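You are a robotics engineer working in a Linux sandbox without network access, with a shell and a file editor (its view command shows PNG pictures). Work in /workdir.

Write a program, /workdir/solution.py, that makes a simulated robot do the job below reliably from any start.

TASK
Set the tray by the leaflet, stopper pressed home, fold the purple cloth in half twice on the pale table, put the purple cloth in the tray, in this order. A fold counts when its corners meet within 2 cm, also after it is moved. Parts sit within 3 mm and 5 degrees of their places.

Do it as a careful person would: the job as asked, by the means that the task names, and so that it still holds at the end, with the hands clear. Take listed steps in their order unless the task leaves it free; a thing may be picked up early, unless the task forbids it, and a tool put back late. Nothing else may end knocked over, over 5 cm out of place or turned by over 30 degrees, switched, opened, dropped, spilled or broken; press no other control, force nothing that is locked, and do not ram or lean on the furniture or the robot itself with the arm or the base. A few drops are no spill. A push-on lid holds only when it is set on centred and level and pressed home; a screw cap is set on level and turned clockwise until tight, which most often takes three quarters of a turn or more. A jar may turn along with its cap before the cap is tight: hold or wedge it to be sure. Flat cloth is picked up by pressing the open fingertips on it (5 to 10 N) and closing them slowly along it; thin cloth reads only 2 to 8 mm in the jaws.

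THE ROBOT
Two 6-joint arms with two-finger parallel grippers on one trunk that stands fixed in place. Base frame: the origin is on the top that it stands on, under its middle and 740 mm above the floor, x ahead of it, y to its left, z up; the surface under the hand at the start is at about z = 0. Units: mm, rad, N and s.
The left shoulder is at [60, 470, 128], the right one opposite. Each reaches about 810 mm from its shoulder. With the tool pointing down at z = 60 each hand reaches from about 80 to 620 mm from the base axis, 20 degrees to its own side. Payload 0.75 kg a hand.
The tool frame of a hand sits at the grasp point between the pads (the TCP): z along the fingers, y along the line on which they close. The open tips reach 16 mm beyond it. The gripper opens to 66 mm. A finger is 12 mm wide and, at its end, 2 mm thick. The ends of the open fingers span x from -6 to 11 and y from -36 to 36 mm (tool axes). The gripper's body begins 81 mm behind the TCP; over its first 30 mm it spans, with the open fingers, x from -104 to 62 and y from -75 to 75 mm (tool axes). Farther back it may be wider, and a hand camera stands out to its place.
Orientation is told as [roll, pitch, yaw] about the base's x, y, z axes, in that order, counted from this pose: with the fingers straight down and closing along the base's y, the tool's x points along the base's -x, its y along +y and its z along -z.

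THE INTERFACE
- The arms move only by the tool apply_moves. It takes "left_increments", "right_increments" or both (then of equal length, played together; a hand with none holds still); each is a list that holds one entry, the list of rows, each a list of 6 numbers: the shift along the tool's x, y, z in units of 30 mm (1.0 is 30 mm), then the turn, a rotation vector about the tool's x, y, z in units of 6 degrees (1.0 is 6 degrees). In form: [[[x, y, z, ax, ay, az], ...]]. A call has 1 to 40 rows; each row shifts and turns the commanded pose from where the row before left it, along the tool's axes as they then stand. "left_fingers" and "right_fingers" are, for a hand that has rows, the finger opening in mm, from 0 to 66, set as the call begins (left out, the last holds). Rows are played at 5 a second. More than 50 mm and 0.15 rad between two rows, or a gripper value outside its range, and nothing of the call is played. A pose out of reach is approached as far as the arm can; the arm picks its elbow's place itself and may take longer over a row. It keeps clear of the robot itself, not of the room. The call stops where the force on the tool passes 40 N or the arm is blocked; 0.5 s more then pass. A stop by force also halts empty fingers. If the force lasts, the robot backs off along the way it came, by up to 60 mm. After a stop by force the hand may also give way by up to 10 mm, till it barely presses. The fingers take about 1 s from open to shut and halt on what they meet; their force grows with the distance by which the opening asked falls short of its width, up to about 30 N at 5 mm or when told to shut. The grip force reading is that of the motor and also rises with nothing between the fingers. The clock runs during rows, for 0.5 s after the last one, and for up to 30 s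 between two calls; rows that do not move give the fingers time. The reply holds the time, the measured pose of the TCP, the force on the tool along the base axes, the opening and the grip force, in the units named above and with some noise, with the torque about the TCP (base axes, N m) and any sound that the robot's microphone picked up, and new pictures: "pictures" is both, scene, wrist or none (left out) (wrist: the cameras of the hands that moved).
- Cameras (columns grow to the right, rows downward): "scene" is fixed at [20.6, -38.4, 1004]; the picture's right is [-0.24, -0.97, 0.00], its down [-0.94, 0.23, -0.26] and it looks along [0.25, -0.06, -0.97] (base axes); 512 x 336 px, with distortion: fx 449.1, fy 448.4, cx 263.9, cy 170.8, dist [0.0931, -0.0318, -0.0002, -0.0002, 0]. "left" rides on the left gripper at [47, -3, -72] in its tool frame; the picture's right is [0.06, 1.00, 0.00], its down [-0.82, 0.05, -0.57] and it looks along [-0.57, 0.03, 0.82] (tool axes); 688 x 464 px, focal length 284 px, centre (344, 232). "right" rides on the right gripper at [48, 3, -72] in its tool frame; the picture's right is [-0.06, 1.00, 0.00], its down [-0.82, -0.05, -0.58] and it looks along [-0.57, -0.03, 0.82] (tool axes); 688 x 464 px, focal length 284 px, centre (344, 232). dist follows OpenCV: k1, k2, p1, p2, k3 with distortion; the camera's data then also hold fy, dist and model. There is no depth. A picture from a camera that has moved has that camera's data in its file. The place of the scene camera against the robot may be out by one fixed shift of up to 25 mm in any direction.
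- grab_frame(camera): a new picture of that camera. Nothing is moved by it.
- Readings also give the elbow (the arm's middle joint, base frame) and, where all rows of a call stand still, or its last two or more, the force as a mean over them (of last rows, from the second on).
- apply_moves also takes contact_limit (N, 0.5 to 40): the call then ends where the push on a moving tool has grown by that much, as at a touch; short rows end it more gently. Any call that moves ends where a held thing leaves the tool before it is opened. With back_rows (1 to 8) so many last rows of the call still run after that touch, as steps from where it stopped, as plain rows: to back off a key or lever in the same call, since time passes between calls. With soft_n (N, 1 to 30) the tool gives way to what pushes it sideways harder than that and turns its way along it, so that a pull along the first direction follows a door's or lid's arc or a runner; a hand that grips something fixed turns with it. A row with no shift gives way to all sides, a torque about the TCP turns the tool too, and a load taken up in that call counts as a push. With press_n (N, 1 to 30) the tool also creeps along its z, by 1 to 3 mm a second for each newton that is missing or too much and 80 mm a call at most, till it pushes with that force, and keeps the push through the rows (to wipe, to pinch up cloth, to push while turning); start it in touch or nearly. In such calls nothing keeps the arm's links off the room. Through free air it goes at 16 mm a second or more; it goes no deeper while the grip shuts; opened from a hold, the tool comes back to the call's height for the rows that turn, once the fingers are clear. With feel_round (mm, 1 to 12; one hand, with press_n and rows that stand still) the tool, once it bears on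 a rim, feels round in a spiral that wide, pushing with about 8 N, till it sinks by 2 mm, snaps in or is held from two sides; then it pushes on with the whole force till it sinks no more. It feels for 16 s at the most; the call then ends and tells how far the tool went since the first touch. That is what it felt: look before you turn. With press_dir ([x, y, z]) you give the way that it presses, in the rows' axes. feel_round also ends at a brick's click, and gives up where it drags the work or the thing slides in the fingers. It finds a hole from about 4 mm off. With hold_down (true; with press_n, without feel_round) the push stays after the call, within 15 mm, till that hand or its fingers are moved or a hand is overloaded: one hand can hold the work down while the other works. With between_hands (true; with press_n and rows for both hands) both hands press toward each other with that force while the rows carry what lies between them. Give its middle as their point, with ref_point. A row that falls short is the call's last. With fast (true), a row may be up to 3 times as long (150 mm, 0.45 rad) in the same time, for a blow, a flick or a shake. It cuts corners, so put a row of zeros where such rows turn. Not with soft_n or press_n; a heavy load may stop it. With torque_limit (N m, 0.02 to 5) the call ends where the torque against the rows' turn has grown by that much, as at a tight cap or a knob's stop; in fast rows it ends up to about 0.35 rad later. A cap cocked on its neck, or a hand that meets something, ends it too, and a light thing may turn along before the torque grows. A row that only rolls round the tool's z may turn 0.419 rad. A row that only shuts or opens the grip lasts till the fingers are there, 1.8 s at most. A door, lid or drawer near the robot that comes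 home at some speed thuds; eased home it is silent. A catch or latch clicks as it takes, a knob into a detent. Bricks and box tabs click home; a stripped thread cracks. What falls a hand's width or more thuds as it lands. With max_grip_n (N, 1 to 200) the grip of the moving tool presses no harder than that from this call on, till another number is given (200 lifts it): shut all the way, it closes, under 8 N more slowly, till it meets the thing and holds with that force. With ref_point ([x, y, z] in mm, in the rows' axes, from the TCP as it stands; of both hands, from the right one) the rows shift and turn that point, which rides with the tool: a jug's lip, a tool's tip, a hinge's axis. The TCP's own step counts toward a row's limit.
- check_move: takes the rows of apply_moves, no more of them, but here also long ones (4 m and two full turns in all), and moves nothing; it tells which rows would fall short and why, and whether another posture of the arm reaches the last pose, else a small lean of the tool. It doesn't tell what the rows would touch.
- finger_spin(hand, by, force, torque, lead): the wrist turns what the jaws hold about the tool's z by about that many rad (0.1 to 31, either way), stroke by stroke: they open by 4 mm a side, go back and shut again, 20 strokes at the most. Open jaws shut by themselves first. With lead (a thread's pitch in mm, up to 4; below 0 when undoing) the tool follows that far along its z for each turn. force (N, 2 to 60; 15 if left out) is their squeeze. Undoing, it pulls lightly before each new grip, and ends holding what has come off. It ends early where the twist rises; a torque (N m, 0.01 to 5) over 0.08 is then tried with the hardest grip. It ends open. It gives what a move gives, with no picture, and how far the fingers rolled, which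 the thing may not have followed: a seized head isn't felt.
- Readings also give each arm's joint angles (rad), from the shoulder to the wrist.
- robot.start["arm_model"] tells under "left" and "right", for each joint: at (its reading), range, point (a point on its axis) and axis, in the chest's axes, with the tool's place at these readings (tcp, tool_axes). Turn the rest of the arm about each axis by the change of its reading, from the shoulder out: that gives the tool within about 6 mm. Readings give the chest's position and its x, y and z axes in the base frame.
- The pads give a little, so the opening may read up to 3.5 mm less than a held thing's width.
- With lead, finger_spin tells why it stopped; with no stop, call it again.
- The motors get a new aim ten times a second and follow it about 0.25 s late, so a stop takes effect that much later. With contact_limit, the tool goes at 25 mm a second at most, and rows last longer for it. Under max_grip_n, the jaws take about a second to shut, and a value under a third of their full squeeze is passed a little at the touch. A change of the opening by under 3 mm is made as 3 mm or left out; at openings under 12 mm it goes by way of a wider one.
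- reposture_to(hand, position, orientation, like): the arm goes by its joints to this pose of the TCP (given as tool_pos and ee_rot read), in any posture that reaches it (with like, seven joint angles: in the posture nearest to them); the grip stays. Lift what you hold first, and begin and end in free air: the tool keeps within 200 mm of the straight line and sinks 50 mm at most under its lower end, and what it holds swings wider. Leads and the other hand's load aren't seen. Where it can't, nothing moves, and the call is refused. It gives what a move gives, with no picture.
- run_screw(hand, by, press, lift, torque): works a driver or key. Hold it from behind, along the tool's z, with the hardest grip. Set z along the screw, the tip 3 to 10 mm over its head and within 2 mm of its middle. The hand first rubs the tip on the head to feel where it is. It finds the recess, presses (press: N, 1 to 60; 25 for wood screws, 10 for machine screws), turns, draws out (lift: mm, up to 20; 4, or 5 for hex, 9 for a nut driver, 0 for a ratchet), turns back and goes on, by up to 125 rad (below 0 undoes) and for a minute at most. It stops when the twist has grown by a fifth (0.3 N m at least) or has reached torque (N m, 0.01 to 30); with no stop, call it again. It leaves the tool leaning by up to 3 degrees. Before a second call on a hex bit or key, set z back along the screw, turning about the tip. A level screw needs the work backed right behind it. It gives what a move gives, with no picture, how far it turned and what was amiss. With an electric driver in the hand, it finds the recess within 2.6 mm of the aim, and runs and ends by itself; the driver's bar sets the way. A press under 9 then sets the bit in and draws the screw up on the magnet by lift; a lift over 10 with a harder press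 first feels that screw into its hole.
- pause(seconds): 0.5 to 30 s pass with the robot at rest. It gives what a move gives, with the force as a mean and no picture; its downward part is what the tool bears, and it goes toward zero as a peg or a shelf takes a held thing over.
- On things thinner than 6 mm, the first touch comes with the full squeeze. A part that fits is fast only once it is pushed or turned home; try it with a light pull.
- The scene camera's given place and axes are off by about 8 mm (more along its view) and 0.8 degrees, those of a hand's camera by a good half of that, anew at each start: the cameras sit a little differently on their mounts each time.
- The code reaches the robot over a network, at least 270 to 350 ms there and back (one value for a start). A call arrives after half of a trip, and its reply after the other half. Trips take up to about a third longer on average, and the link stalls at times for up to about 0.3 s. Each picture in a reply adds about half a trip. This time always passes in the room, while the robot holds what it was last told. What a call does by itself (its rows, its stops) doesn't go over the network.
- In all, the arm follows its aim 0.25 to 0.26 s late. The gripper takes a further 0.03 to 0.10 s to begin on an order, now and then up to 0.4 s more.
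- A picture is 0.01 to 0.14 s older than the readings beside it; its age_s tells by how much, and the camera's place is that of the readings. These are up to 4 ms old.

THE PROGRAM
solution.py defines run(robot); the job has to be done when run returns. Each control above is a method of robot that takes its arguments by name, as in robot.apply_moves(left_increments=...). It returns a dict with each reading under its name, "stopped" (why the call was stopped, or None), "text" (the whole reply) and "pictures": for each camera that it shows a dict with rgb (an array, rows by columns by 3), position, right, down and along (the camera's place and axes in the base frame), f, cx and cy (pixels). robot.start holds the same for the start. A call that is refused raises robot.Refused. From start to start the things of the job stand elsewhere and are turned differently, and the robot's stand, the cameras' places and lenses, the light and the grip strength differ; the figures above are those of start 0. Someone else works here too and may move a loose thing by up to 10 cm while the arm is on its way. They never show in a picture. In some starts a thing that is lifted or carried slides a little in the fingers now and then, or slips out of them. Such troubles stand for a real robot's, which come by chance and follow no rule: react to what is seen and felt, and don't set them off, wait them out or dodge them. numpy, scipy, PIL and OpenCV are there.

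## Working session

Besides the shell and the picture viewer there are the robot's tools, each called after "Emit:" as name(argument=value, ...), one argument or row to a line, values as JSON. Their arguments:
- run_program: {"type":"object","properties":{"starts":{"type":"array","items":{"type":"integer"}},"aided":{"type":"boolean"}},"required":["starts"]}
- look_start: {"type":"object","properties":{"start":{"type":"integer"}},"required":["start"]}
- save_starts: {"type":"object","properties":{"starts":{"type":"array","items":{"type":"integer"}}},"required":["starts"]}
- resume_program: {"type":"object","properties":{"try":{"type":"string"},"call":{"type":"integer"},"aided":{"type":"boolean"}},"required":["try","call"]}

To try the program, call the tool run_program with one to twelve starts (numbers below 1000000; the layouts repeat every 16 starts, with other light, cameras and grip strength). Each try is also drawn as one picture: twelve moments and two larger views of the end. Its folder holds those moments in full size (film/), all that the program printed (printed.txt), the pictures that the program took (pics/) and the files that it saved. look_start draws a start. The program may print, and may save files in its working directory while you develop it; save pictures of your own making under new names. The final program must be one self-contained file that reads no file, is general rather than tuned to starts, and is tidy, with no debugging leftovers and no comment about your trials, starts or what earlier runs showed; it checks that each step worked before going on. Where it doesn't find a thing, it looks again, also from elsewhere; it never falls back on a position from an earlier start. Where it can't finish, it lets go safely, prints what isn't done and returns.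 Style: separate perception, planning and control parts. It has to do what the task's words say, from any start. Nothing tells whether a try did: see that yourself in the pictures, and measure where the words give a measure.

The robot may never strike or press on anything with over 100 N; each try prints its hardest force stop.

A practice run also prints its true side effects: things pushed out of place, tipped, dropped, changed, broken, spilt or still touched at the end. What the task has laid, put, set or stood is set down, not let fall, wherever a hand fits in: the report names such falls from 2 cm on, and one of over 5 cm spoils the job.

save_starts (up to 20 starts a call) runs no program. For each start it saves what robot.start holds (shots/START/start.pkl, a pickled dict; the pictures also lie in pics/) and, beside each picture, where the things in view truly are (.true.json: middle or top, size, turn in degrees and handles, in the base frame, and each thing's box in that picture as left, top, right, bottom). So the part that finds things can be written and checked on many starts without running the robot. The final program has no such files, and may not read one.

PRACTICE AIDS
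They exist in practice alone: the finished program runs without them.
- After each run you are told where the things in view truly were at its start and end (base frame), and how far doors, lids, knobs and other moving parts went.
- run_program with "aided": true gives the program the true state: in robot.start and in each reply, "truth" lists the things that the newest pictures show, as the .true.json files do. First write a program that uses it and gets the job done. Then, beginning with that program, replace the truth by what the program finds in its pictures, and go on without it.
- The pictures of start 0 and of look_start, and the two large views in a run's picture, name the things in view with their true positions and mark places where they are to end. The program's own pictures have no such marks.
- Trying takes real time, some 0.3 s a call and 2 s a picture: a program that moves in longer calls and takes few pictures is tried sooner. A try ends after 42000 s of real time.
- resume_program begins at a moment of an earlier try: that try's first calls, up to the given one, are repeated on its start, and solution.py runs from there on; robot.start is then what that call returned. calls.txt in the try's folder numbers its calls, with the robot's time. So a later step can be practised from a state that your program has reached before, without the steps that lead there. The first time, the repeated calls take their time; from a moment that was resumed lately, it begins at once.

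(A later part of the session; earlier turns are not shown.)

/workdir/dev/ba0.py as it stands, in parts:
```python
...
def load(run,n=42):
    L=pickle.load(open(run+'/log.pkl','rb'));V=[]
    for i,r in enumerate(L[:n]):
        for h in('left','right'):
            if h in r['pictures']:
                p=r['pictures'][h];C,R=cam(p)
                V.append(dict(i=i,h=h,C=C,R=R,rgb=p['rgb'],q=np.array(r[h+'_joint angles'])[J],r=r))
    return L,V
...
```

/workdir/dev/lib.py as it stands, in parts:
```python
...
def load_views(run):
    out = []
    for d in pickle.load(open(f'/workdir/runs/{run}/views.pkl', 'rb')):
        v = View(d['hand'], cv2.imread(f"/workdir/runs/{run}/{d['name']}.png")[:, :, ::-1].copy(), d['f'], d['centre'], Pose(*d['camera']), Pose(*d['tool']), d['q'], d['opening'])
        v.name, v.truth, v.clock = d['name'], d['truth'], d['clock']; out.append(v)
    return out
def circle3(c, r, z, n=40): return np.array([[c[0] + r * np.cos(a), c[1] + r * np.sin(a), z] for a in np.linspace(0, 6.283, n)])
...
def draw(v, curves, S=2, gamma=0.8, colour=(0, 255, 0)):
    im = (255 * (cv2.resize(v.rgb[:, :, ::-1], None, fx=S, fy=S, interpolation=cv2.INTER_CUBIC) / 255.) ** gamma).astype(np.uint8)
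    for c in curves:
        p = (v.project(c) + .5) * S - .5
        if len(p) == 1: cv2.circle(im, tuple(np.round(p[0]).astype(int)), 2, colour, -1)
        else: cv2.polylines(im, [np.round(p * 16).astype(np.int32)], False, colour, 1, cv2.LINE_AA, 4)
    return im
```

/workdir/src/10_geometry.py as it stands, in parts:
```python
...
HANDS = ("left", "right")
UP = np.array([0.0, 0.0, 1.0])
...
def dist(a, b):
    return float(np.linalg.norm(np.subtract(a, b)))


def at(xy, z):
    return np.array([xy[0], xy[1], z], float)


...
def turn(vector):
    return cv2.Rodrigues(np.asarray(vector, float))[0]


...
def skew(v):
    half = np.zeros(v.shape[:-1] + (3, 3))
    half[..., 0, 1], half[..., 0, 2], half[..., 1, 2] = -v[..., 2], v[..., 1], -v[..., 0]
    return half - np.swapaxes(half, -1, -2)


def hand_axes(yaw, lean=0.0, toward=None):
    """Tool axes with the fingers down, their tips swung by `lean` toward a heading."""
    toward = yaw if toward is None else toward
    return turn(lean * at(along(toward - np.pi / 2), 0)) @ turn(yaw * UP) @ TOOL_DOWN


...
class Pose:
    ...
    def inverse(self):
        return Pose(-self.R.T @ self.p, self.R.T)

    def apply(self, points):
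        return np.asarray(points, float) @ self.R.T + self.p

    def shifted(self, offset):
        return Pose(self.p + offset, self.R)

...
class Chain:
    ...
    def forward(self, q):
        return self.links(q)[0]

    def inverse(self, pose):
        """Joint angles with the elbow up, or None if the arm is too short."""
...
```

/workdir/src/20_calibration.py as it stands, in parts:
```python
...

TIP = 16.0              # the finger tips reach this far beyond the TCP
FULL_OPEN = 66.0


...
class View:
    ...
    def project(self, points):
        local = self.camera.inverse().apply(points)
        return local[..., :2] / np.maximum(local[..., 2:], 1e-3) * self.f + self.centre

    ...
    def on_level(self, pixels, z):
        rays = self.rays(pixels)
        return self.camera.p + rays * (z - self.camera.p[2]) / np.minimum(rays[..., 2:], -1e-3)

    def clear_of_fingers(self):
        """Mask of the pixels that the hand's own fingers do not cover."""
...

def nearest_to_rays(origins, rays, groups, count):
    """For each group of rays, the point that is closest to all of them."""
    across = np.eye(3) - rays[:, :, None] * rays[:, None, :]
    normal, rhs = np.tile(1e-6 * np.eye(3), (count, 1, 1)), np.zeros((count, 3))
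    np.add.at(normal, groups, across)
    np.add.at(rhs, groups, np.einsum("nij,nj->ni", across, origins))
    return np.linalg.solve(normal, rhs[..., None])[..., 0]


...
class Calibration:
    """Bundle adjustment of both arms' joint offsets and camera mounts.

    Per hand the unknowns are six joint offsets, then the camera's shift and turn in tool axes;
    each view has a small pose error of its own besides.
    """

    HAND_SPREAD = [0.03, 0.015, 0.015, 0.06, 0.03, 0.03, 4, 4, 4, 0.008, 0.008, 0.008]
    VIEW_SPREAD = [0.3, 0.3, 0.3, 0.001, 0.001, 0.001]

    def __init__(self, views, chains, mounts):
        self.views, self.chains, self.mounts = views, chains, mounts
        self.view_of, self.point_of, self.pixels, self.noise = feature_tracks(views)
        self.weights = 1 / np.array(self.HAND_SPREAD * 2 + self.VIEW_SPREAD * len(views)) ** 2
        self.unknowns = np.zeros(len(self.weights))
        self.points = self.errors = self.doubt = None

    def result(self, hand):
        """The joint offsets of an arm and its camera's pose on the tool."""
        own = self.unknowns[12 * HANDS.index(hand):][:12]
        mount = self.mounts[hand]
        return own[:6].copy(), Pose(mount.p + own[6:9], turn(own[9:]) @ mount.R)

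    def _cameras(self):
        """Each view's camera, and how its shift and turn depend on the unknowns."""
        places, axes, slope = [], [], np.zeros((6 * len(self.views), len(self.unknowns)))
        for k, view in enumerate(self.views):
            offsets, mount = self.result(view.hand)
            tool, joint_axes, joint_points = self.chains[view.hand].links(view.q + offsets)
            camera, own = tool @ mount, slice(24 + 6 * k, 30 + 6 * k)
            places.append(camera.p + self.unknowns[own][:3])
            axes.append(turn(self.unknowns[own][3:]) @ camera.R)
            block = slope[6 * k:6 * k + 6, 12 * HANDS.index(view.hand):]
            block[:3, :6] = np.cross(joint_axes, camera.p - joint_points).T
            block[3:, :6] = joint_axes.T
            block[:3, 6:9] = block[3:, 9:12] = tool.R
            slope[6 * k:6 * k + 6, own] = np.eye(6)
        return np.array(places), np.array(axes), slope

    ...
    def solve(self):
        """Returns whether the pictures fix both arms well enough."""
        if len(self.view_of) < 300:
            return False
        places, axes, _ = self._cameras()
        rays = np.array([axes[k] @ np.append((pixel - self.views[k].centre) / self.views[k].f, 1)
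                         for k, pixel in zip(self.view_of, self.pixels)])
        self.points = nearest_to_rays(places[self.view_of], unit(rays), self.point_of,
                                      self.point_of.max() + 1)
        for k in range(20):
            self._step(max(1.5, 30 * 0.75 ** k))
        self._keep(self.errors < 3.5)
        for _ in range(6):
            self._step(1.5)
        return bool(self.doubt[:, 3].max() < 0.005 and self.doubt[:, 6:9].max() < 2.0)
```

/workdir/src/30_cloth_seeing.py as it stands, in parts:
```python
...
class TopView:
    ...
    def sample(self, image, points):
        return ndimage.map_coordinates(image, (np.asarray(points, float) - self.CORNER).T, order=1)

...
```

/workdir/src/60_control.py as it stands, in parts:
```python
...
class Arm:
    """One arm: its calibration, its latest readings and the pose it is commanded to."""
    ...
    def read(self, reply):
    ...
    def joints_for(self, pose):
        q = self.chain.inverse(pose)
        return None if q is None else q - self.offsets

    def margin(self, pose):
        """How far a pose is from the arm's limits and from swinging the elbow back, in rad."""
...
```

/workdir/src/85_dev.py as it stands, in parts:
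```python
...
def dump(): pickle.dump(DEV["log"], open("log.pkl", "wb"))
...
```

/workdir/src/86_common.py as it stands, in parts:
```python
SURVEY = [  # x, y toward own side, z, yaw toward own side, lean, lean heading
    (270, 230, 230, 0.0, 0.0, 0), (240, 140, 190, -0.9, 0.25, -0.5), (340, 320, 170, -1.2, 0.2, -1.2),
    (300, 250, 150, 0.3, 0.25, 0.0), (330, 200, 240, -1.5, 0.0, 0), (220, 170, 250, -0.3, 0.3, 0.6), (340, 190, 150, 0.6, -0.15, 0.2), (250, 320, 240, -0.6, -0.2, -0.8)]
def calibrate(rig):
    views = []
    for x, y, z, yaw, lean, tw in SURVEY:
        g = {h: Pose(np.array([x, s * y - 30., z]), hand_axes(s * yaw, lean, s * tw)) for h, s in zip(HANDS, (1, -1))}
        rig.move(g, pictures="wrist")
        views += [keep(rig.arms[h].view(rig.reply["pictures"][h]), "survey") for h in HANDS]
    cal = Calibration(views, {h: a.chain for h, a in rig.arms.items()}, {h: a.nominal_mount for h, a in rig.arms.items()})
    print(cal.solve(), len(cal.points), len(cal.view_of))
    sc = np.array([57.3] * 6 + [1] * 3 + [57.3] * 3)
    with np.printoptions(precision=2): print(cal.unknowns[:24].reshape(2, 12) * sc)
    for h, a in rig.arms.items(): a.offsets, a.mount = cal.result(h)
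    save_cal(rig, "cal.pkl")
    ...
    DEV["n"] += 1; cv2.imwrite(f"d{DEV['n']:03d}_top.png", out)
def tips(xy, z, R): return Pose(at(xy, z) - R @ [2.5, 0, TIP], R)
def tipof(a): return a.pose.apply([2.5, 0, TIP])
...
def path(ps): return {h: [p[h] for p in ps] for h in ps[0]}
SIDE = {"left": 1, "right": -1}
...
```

View /workdir/v/a.png

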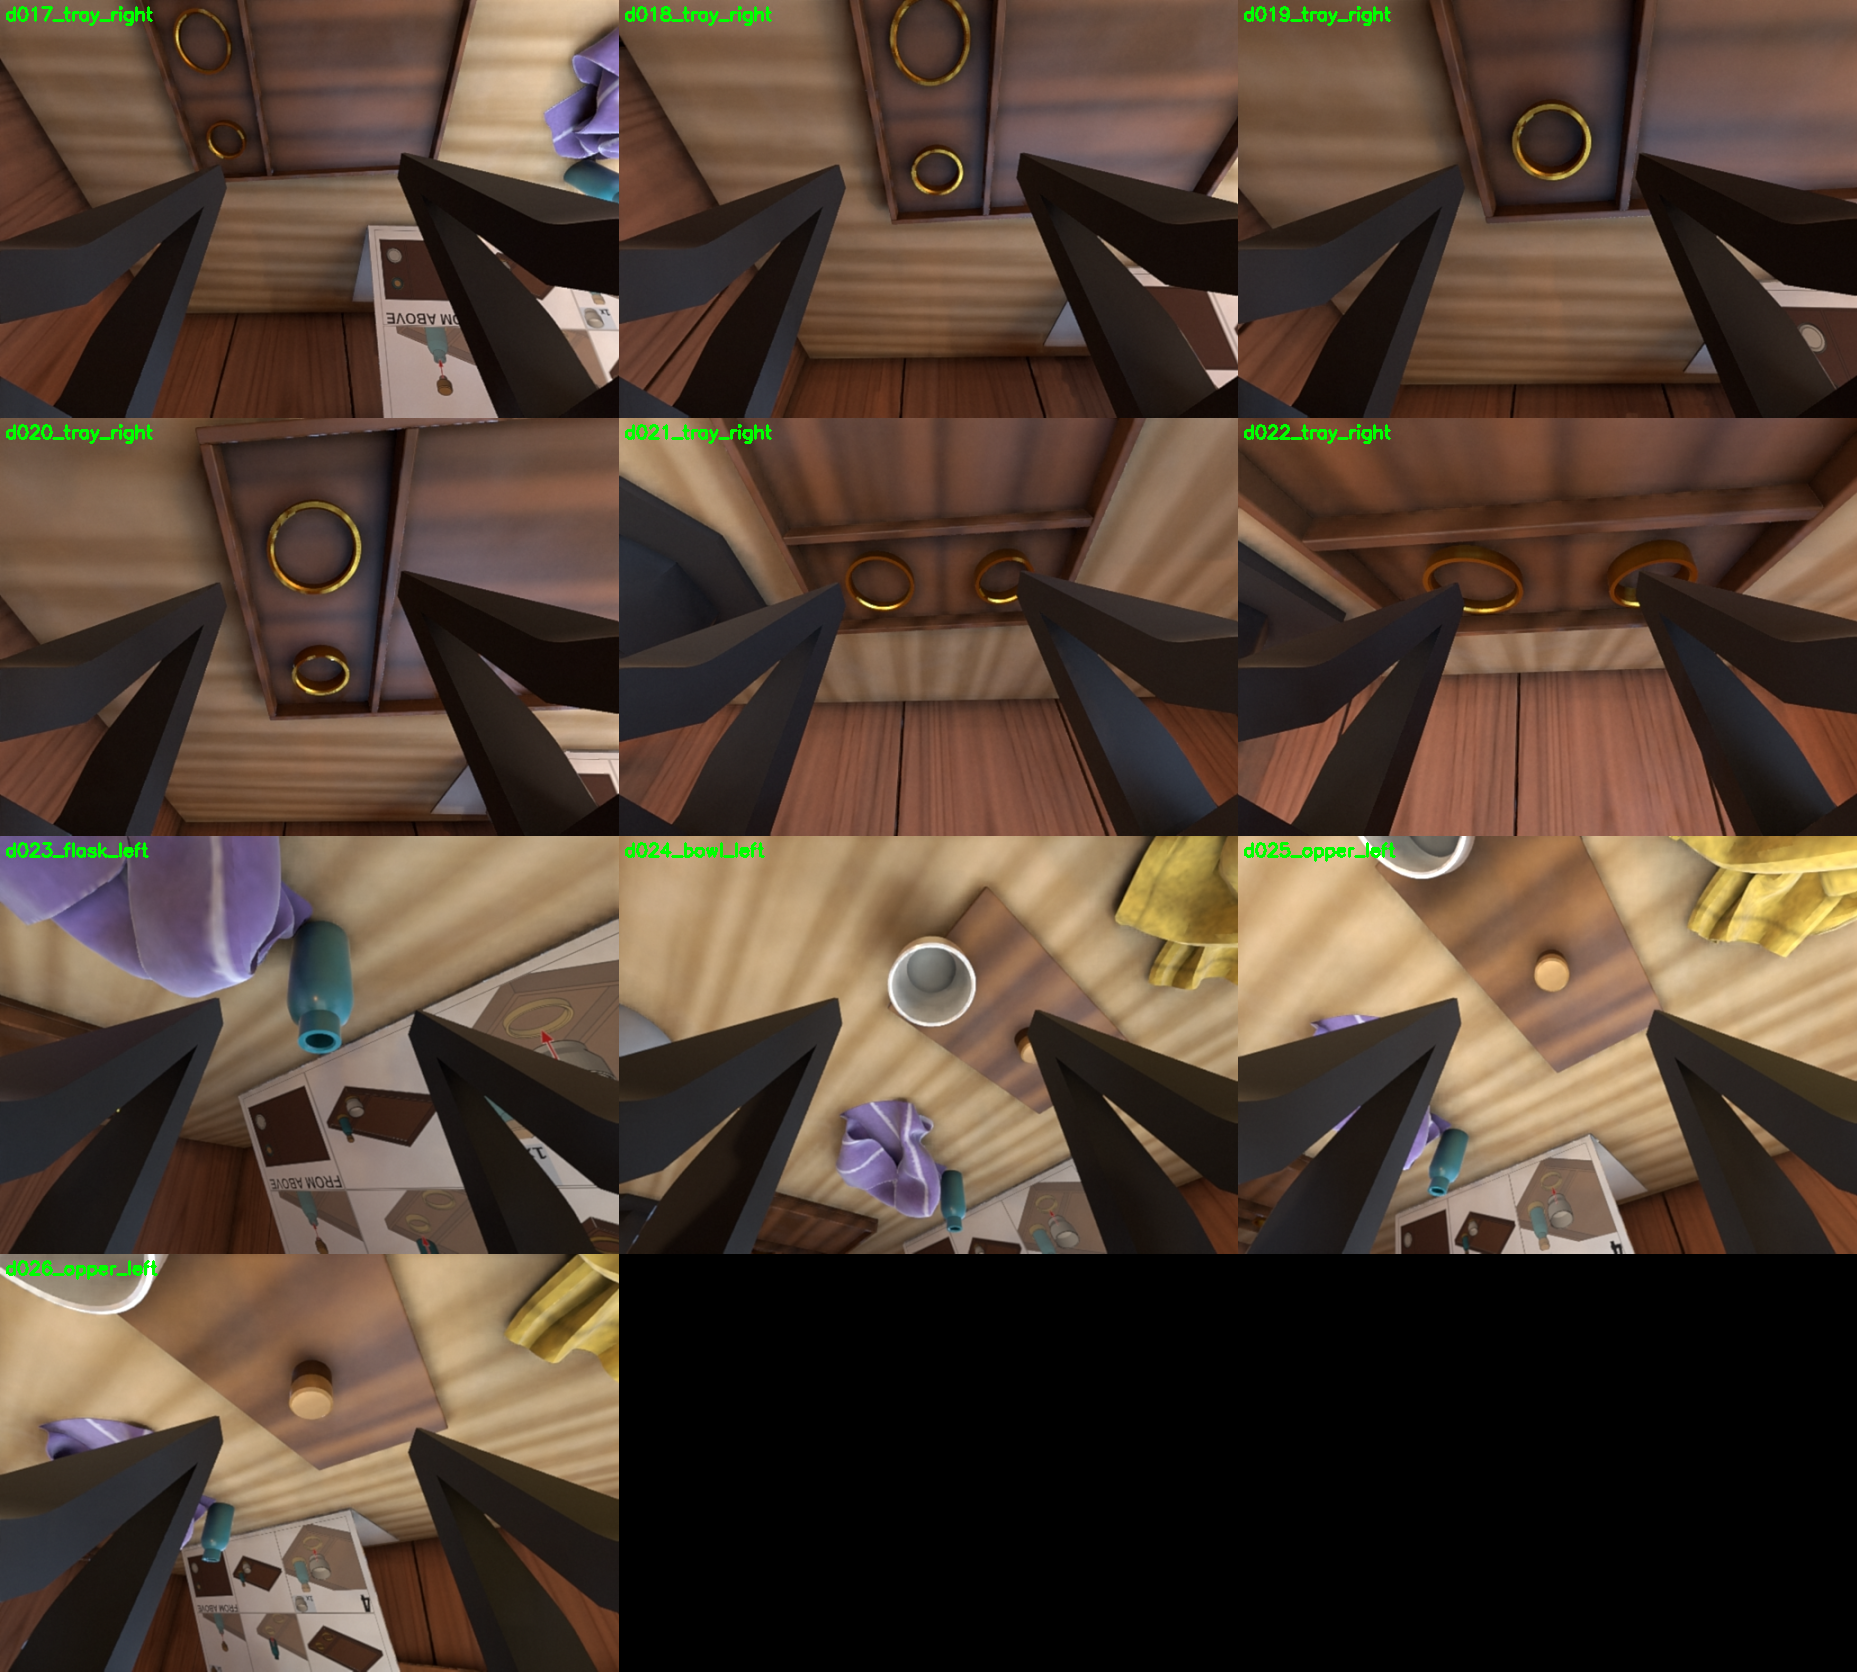

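```bash
cd /workdir && cat > dev/t4.py <<'EOF'
exec(open('/workdir/dev/lib.py').read())
ims = []
for run in ("025_start2", "005_start11", "004_start3"):
    try: vs = load_views(run)
    except Exception as e: print(run, e); continue
    for h in HANDS:
        s = [v for v in vs if v.hand == h and "survey" in v.name]
        v = s[0]; v.rgb = np.max([x.rgb for x in s], 0)
        o = v.opening / 2
        curves = [v.tool.apply(np.array([(11, o, -10), (8.5, o, 16), (-3.5, o, 16), (-6, o, -10)]) * (1, k, 1)) for k in (1, -1)]
        im = draw(v, curves, 3)
        ims.append(im[150 * 3:260 * 3, 200 * 3:490 * 3])
cv2.imwrite("v/a.png", np.vstack([np.hstack(ims[i:i + 2]) for i in range(0, len(ims), 2)]))
EOF
python3 dev/t4.py
```

```text
(no output)
```

View /workdir/v/a.png

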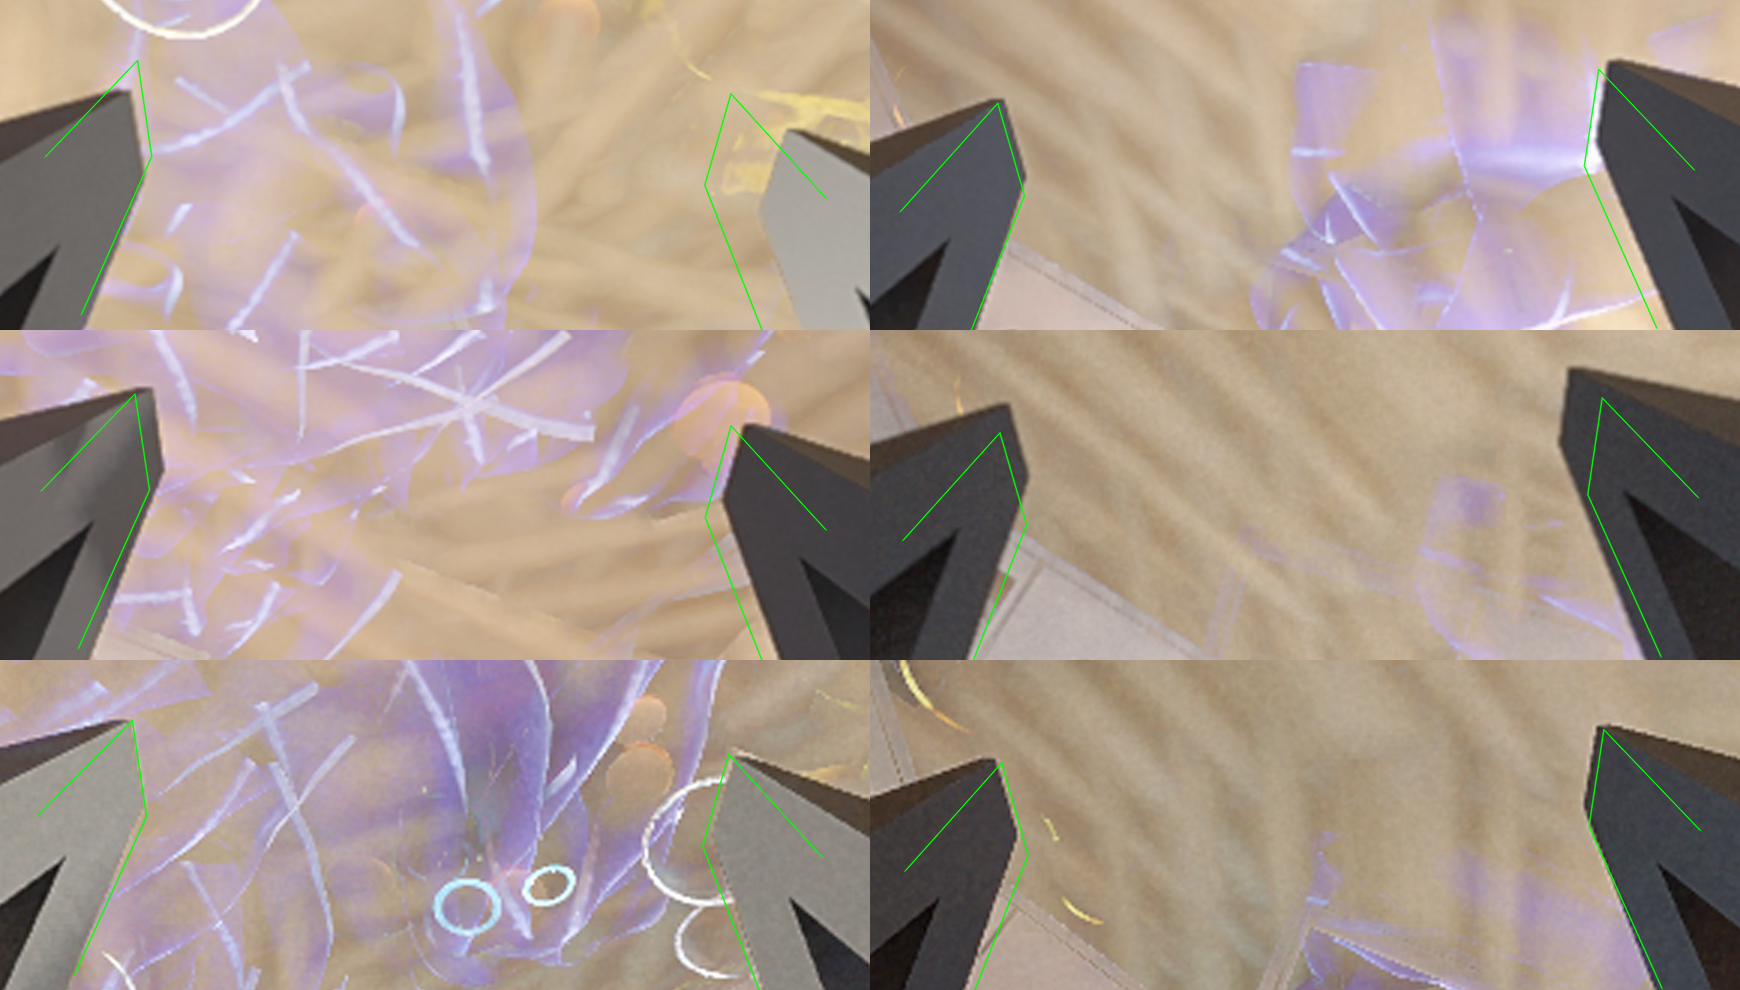

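```bash
cd /workdir && cat > dev/t5.py <<'EOF'
exec(open('/workdir/dev/lib.py').read())
def edges(views):
    g = 0
    for v in views:
        im = cv2.GaussianBlur(np.sqrt(v.rgb.astype(np.float32)), (0, 0), 0.8)
        g = g + np.sqrt((cv2.Sobel(im, -1, 1, 0) ** 2 + cv2.Sobel(im, -1, 0, 1) ** 2).sum(-1)) ** 0.7
    return g / len(views)
ims = []
for run in ("025_start2", "005_start11"):
    vs = load_views(run); cal = pickle.load(open(f"runs/{run}/cal.pkl", "rb"))
    for h in HANDS:
        s = [v for v in vs if v.hand == h and "survey" in v.name]; g = edges(s)
        v = s[0]; v.tool = Pose(np.zeros(3), np.eye(3)); v.camera = Pose(*cal[h][1:3])
        for k in (1, -1):
            X, Z = np.meshgrid(np.arange(-25, 25, .125), np.arange(-25, 25, .125))
            uv = v.project(np.stack([X, 0 * X + k * v.opening / 2, Z], -1)).astype(np.float32)
            im = cv2.cvtColor(np.clip(cv2.remap(g, uv, None, 1) * 30, 0, 255).astype(np.uint8), cv2.COLOR_GRAY2BGR)
            for x in range(-20, 25, 10): im[:, (x + 25) * 8, 1] = 120; im[(x + 25) * 8, :, 1] = 120
            cv2.putText(im, f"{run} {h} {k}", (5, 15), 0, .5, (0, 255, 255)); ims.append(im)
cv2.imwrite("v/a.png", np.vstack([np.hstack(ims[i:i + 4]) for i in range(0, len(ims), 4)]))
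EOF
python3 dev/t5.py
```

```text
(no output)
```

View /workdir/v/a.png

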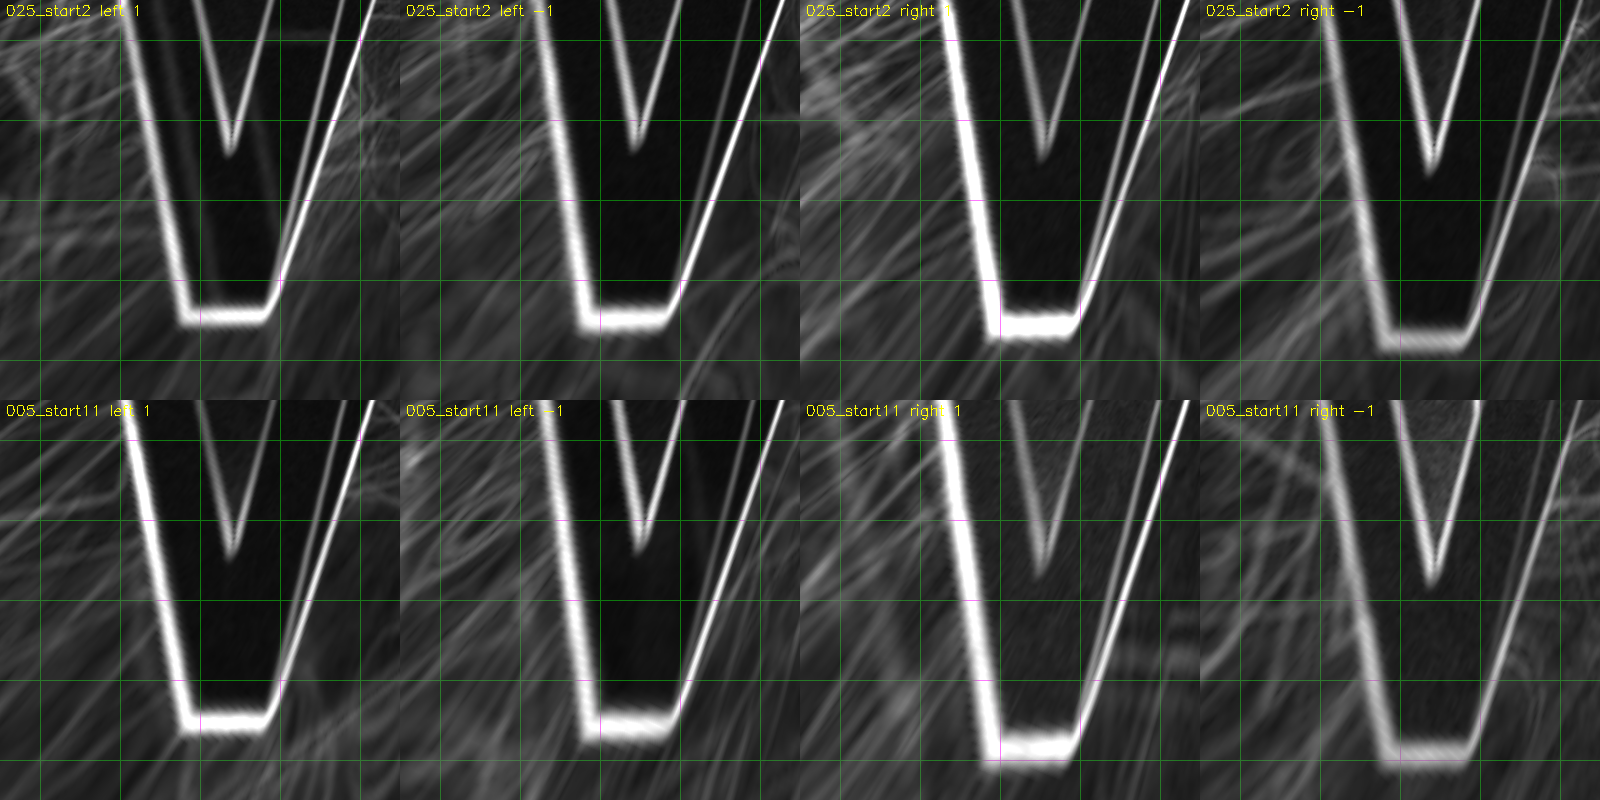

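```bash
cd /workdir && python3 - <<'EOF'
s = open('src/20_calibration.py').read()
s = s.replace('''TIP = 16.0              # the finger tips reach this far beyond the TCP
FULL_OPEN = 66.0
''', '''TIPS = np.array([3.0, 0.0, 16.0])       # the point between the finger tips, in tool axes
FULL_OPEN = 66.0
''')
s = s.replace('''def nearest_to_rays(''', '''def sample(image, pixels, outside=0.0):
    """The image's values at sub-pixel places, given as an array of any shape."""
    return ndimage.map_coordinates(image, np.moveaxis(pixels[..., ::-1], -1, 0), order=1,
                                   cval=outside)


def lattice(*axes):
    return np.stack(np.meshgrid(*axes, indexing="ij"), -1).reshape(-1, len(axes))


def climb(score, start, steps, rounds=5):
    """Pattern search for the maximum of a score that rates many rows of unknowns at once."""
    best, moves = np.array(start, float), lattice(*[[0, -1, 1] if s else [0] for s in steps]) * steps
    for _ in range(rounds):
        for _ in range(8):
            scores = score(best + moves)
            best = best + moves[np.argmax(scores)]
            if not np.argmax(scores):
                break
        moves = moves / 2
    return best, float(scores.max())


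def mount_from_fingers(views, mount):
    """Shifts a camera's mount until the open fingers' edges lie where its pictures show them."""
    edges = 0
    for view in views:
        image = cv2.GaussianBlur(np.sqrt(view.rgb.astype(np.float32)), (0, 0), 0.8)
        edges += (cv2.Sobel(image, -1, 1, 0) ** 2 + cv2.Sobel(image, -1, 0, 1) ** 2).sum(-1) ** 0.35
    lines = [((-2.2, 16), (8.2, 16)), ((-2.2, 16), (-5.8, -4)), ((8.4, 16), (14.9, -4)),
             ((3.8, -5), (0.2, -21)), ((3.8, -5), (8.0, -21))]
    flat = np.concatenate([np.linspace(a, b, 8) for a, b in lines])
    points = np.concatenate([np.insert(flat, 1, side * views[0].opening / 2, axis=1)
                             for side in (-1, 1)])

    def score(shifts, image=edges):
        local = (points - mount.p - shifts[:, None]) @ mount.R
        return sample(image, local[..., :2] / local[..., 2:] * views[0].f + views[0].centre).mean(1)

    shifts = lattice(*[np.arange(-15.0, 15.1, 1.0)] * 3)
    start = shifts[np.argmax(score(shifts, cv2.GaussianBlur(edges, (0, 0), 1.5)))]
    return mount.shifted(climb(score, start, [0.4] * 3, 4)[0])


def nearest_to_rays(''')
s = s.replace('''    Per hand the unknowns are six joint offsets, then the camera's shift and turn in tool axes;
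    each view has a small pose error of its own besides.''', '''    Per hand the unknowns are six joint offsets, then the camera's shift and its turn about the
    finger tips; each view has a small pose error of its own besides.''')
s = s.replace("0.03, 0.03, 4, 4, 4, 0.008", "0.03, 0.03, 0.3, 0.3, 0.4, 0.008")
s = s.replace('''        self.views, self.chains, self.mounts = views, chains, mounts
''', '''        self.views, self.chains = views, chains
        self.mounts = {hand: mount_from_fingers([v for v in views if v.hand == hand], mounts[hand])
                       for hand in HANDS}
''')
s = s.replace('''        mount = self.mounts[hand]
        return own[:6].copy(), Pose(mount.p + own[6:9], turn(own[9:]) @ mount.R)''', '''        return own[:6].copy(), Pose(TIPS + own[6:9], turn(own[9:])) @ self.mounts[hand].shifted(-TIPS)''')
s = s.replace('''            block[:3, 6:9] = block[3:, 9:12] = tool.R
''', '''            block[:3, 6:9] = block[3:, 9:12] = tool.R
            block[:3, 9:12] = skew(tool.apply(TIPS) - camera.p) @ tool.R
''')
s = s.replace("and self.doubt[:, 6:9].max() < 2.0)", "and self.doubt[:, 4:6].max() < 0.008)")
open('src/20_calibration.py', 'w').write(s)
s = open('src/86_common.py').read().replace("[2.5, 0, TIP]", "TIPS"); open('src/86_common.py', 'w').write(s)
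EOF
cat > dev/t6.py <<'EOF'
exec(open('/workdir/dev/lib.py').read())
st = pickle.load(open("shots/0/start.pkl", "rb")); arms = {h: Arm(h, st) for h in HANDS}
sc = np.array([57.3] * 6 + [1] * 3 + [57.3] * 3); np.set_printoptions(precision=2)
for run in sys.argv[1:]:
    vs = [v for v in load_views(run) if "survey" in v.name]; t = time.time()
    nominal = {h: [v.tool.inverse() @ v.camera for v in vs if v.hand == h][0] for h in HANDS}
    cal = Calibration(vs, {h: a.chain for h, a in arms.items()}, nominal); ok = cal.solve()
    print(run, ok, len(cal.points), len(cal.view_of), round(time.time() - t, 1), [cal.mounts[h].p - nominal[h].p for h in HANDS])
    print(cal.unknowns[:24].reshape(2, 12) * sc); print(cal.doubt * sc)
    p = cal.points; low = p[(np.abs(p[:, 2]) < 5)]; print("table z", len(low), np.median(low[:, 2]))
EOF
python3 dev/t6.py 025_start2 005_start11 004_start3
```

```text
025_start2 True 277 944 3.5 [array([-2.2 , -2.15, 11.  ]), array([-1.5, -1. ,  0.5])]
[[-0.09  0.03 -0.27 -0.19  0.33  0.55  0.2  -0.15 -0.22  0.05  0.3  -0.02]
 [ 0.62  0.09 -0.07 -1.38 -0.81  3.89  0.33  0.24  0.03  0.22 -0.05  0.25]]
[[0.09 0.17 0.23 0.06 0.16 0.46 0.24 0.22 0.36 0.06 0.07 0.44]
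 [0.11 0.16 0.24 0.05 0.17 0.46 0.23 0.22 0.38 0.06 0.07 0.44]]
table z 53 1.5651395301310118
005_start11 False 290 1085 3.5 [array([-1.05, -1.5 , -0.25]), array([-0.75,  1.3 , -7.55])]
[[-2.31 -0.33  0.06  7.08 -1.79  0.37  0.43 -0.18 -0.31 -0.44  0.35 -0.  ]
 [ 1.07 -0.03  0.18 -3.98 -1.97  1.54  0.21  0.11  0.17  0.08  0.28  0.1 ]]
[[0.11 0.15 0.2  0.06 0.14 0.45 0.2  0.19 0.35 0.06 0.06 0.44]
 [0.1  0.19 0.26 0.06 0.17 0.46 0.25 0.24 0.38 0.07 0.07 0.44]]
table z 46 1.1480067562763048
004_start3 False 156 540 3.5 [array([-1.2,  0. ,  2. ]), array([-1.1 ,  0.75,  0.1 ])]
[[-0.88 -0.06 -0.57  2.73  0.35 -0.04  0.19  0.07 -0.15  0.3  -0.18 -0.01]
 [ 1.3   0.57 -0.58 -4.83  0.52 -0.38  0.16  0.06 -0.01  0.43 -0.42 -0.03]]
[[0.1  0.16 0.22 0.06 0.18 0.45 0.24 0.22 0.37 0.07 0.08 0.44]
 [0.12 0.19 0.27 0.05 0.2  0.47 0.26 0.26 0.38 0.07 0.08 0.44]]
table z 43 1.0411276759835293
```

```bash
cd /workdir && sed -i 's/ and self.doubt\[:, 4:6\].max() < 0.008)/ and self.doubt[:, 4].max() < 0.006)/' src/20_calibration.py && python3 - <<'EOF'
s = open('src/86_common.py').read()
a, b = s.index("SURVEY = ["), s.index("def calibrate")
s = s[:a] + '''SURVEY = [  # x, y toward own side, z, yaw toward own side, lean, lean heading
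    (340, 170, 190, -0.3, 0.45, -0.4), (240, 150, 250, -0.7, 0.25, -0.7), (170, 190, 240, 0.1, 0.0, 0.0),
    (210, 300, 250, -0.3, 0.45, -0.2), (290, 350, 230, -1.5, 0.0, 0.0), (400, 330, 190, -1.0, 0.3, -1.4),
    (340, 290, 240, 0.5, 0.15, -2.2), (320, 170, 160, 0.4, 0.45, -0.1)]
''' + s[b:]
open('src/86_common.py', 'w').write(s)
EOF
cat > dev/t7.py <<'EOF'
exec(open('/workdir/dev/lib.py').read())
st = pickle.load(open("shots/0/start.pkl", "rb")); arms = {h: Arm(h, st) for h in HANDS}
xs, ys = np.arange(540, 60, -20), np.arange(460, -560, -20); P = np.insert(lattice(xs, ys), 2, 30, axis=1); n = np.zeros(len(P), int)
for x, y, z, yaw, lean, tw in SURVEY:
    for h, s in SIDE.items():
        p = Pose(np.array([x, s * y - 30., z]), hand_axes(s * yaw, lean, s * tw)); a = arms[h]; print(round(a.margin(p), 2), end=" ")
        v = a.view(st["pictures"][h], a.joints_for(p)); uv = v.project(P)
        n += (sample(v.clear_of_fingers() * 1., uv) > .5) & (np.linalg.norm(P - v.camera.p, axis=1) < 450)
print()
for x, row in zip(xs, n.reshape(len(xs), -1)): print(x, "".join("0123456789ABCDEFG"[k] for k in row))
for k in range(16):
    s = pickle.load(open(f"shots/{k}/start.pkl", "rb")); print(k, s["left_tool_pos"], s["right_tool_pos"], s["chest position"], end="; ")
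EOF
python3 dev/t7.py
```

```text
0.41 0.27 0.38 0.22 0.32 0.15 -0.1 -0.23 0.19 0.17 0.29 0.25 0.32 0.26 0.46 0.31 
540 111444555544132333334454444544333333314455554441111
520 111344455665433333345655445565433334446665544431111
500 111344467775544333435666556666343334456777644431111
480 111344666776655434446666776666544355566776664431111
460 122334666677766667678778898778867666677766664332210
440 122333667777776788988788998878898876777777653332211
420 112333477776777899988878888788899987776777753332111
400 111333377766788899988766666678899988876677733331111
380 111133356788888998898875445788888998888876533311111
360 111123446777778898898765445678988988777776444211111
340 112233445677777777885665445665887777777765443322111
320 111144444567777777545465555645557777777654444411111
300 222233444556777765565455433555655677776554443322221
280 112233334455666555665544663455665556665544333322111
260 111122333345544555665675666775665554455433332211111
240 222233222244344455577777667777755544434422223322222
220 222223333322223445677776666777765444222233333222222
200 222223332221111334467775556777654321111222333222222
180 222223322221111223336654444566333221112222233222222
160 222222222222111112223444444443222111112222222222221
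140 122212222222111112222224444222222111112222222122211
120 111112222222211112222111221112222111122222222111110
100 011112222222211001111111001111111001122222222111100
80 001111222111100000011110000111100000011112221111000
0 [352.1, 41.4, 209.3] [373.1, -247.4, 211.9] [-0.0, -0.1, 127.7]; 1 [343.2, 89.5, 211.0] [270.8, -229.3, 334.5] [-0.0, -0.0, 128.1]; 2 [352.2, 39.0, 209.2] [346.8, -234.6, 233.4] [0.0, 0.1, 128.0]; 3 [343.8, 84.1, 209.6] [293.2, -198.4, 294.1] [-0.0, -0.1, 128.0]; 4 [351.0, 46.5, 210.2] [328.3, -259.3, 253.5] [-0.1, 0.1, 128.0]; 5 [290.1, 2.6, 209.5] [315.2, -275.6, 265.8] [-0.0, 0.0, 127.9]; 6 [338.6, 104.6, 252.8] [368.2, -198.6, 211.5] [0.1, 0.1, 127.7]; 7 [326.4, 138.5, 211.9] [324.3, -142.1, 210.8] [-0.0, 0.0, 127.9]; 8 [345.3, 79.1, 210.4] [289.4, -204.5, 293.8] [0.0, -0.1, 127.9]; 9 [338.4, 105.8, 247.6] [329.7, -128.8, 211.5] [0.2, -0.0, 128.1]; 10 [334.7, 117.9, 259.9] [377.9, -179.4, 211.1] [-0.1, 0.1, 128.0]; 11 [333.9, 118.6, 211.8] [315.1, -161.2, 246.2] [-0.1, -0.0, 128.1]; 12 [353.2, 32.5, 209.7] [281.5, -215.6, 325.8] [-0.1, -0.0, 128.0]; 13 [290.3, 8.8, 210.3] [357.1, -308.5, 254.3] [0.1, -0.0, 127.9]; 14 [346.7, 74.7, 232.5] [345.9, -236.0, 262.7] [-0.1, -0.0, 128.1]; 15 [334.8, 115.7, 211.2] [291.7, -201.6, 276.9] [0.2, 0.1, 128.0]; 
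```

```bash
cd /workdir && sed -i 's/(210, 300, 250, -0.3, 0.45, -0.2)/(280, 280, 240, -0.3, 0.4, -0.2)/' src/86_common.py && cat >> dev/lib.py <<'EOF'
def recal(run):
    """views of a run, with poses from a fresh calibration on its survey"""
    st = pickle.load(open("/workdir/shots/0/start.pkl", "rb")); arms = {h: Arm(h, st) for h in HANDS}; vs = load_views(run); f = f"/workdir/runs/{run}/recal.pkl"
    if not os.path.exists(f):
        sv = [v for v in vs if "survey" in v.name]
        cal = Calibration(sv, {h: a.chain for h, a in arms.items()}, {h: [v.tool.inverse() @ v.camera for v in sv if v.hand == h][0] for h in HANDS}); cal.solve()
        pickle.dump(({h: (cal.result(h)[0], cal.result(h)[1].p, cal.result(h)[1].R) for h in HANDS}, cal.points), open(f, "wb"))
    c, pts = pickle.load(open(f, "rb"))
    for v in vs: v.tool = arms[v.hand].chain.forward(v.q + c[v.hand][0]); v.camera = v.tool @ Pose(*c[v.hand][1:])
    return vs, pts
def crop(v, P, half=45, S=5, curves=(), gamma=0.8):
    im = np.pad(draw(v, curves, S, gamma), ((half * S,) * 2, (half * S,) * 2, (0, 0))); c = np.clip(v.project(P), 0, (687, 463)).astype(int) * S
    return im[c[1]:c[1] + 2 * half * S, c[0]:c[0] + 2 * half * S]
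def sheet(ims, cols, name="v/a.png"):
    ims = list(ims) + [0 * ims[0]] * (-len(ims) % cols); cv2.imwrite("/workdir/" + name, np.vstack([np.hstack(ims[i:i + cols]) for i in range(0, len(ims), cols)]))
EOF
cat > dev/t8.py <<'EOF'
exec(open('/workdir/dev/lib.py').read())
vs, pts = recal("025_start2"); T = vs[-1].truth; tv = [v for v in vs if "tray" in v.name]
def grad(v):
    im = cv2.GaussianBlur(np.sqrt(v.rgb.astype(np.float32)), (0, 0), 0.6)
    return np.sqrt((cv2.Sobel(im, -1, 1, 0) ** 2 + cv2.Sobel(im, -1, 0, 1) ** 2).sum(-1)) * v.clear_of_fingers()
A = np.c_[np.cos(np.linspace(0, 6.283, 60)), np.sin(np.linspace(0, 6.283, 60)), np.zeros(60)]
def fit(views, c, radii):
    G = [grad(v) for v in views]
    def sc(U): return sum(np.sqrt(sample(g, v.project(U[:, None, :3] + U[:, 3 + k, None, None] * A))).mean(1) for g, v in zip(G, views) for k in range(len(radii)))
    U = lattice(*[c[i] + np.arange(-6, 6.1, 1) for i in range(3)], *[r + np.arange(-2, 2.1, 1) for r in radii]) if len(radii) == 1 else np.array([[*p, *(np.array(radii) + d)] for p in lattice(*[c[i] + np.arange(-6, 6.1, 1) for i in range(3)]) for d in (-2, -1, 0, 1, 2)])
    return climb(sc, U[np.argmax(sc(U))], [0.5] * (3 + len(radii)))[0]
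np.set_printoptions(precision=2)
ims = []
for v, px, z, r, use in ((tv[2], (348, 158), 18, (19.5, 22.5), tv), (tv[3], (348, 143), 16, (23.5, 26.5), tv)):
    c = v.on_level(px, z); f = fit(use, c, r); print(f)
    t = T["compress tray"]; print("in tray frame", turn(-np.radians(t["yaw"]) * UP) @ (f[:3] - at(t["centre"], 0)))
    ims += [crop(w, f[:3], 60, 3, [circle3(f, f[3], f[2]), circle3(f, f[4], f[2]), circle3(f, f[4], 8)[::1]]) for w in (tv[1], v, tv[4], tv[5])]
for name, tag, z, r in (("teal flask", "flask", 72, (7, 10)), ("dipping bowl", "bowl", 50, (26.5, 29)), ("cork stopper", "opper", 33, (11,))):
    c = at(T[name]["centre"], z); use = [v for v in vs if dist(v.camera.p, c) < 300 and sample(v.clear_of_fingers() * 1., v.project(c[None]))[0] > .5]
    f = fit(use, c, r); print(name, f, c, len(use)); use.sort(key=lambda v: dist(v.camera.p, c))
    ims += [crop(w, f[:3] - [0, 0, 20], 90, 2, [circle3(f, x, f[2]) for x in f[3:]]) for w in (use * 4)[:4]]
sheet(ims, 4)
EOF
python3 dev/t8.py
```

```text
[ 372.76 -460.61   18.62   18.75   22.09]
in tray frame [102.6   54.46  18.62]
[ 276.36 -464.69   15.22   23.12   25.84]
in tray frame [101.63 -42.01  15.22]
teal flask [422.72   0.78  74.84   6.25  10.  ] [424.  -4.  72.] 1
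dipping bowl [205.81 243.22  50.31  26.28  29.16] [205. 243.  50.] 5
cork stopper [318.91 243.31  31.72  12.47] [318. 243.  33.] 6
```

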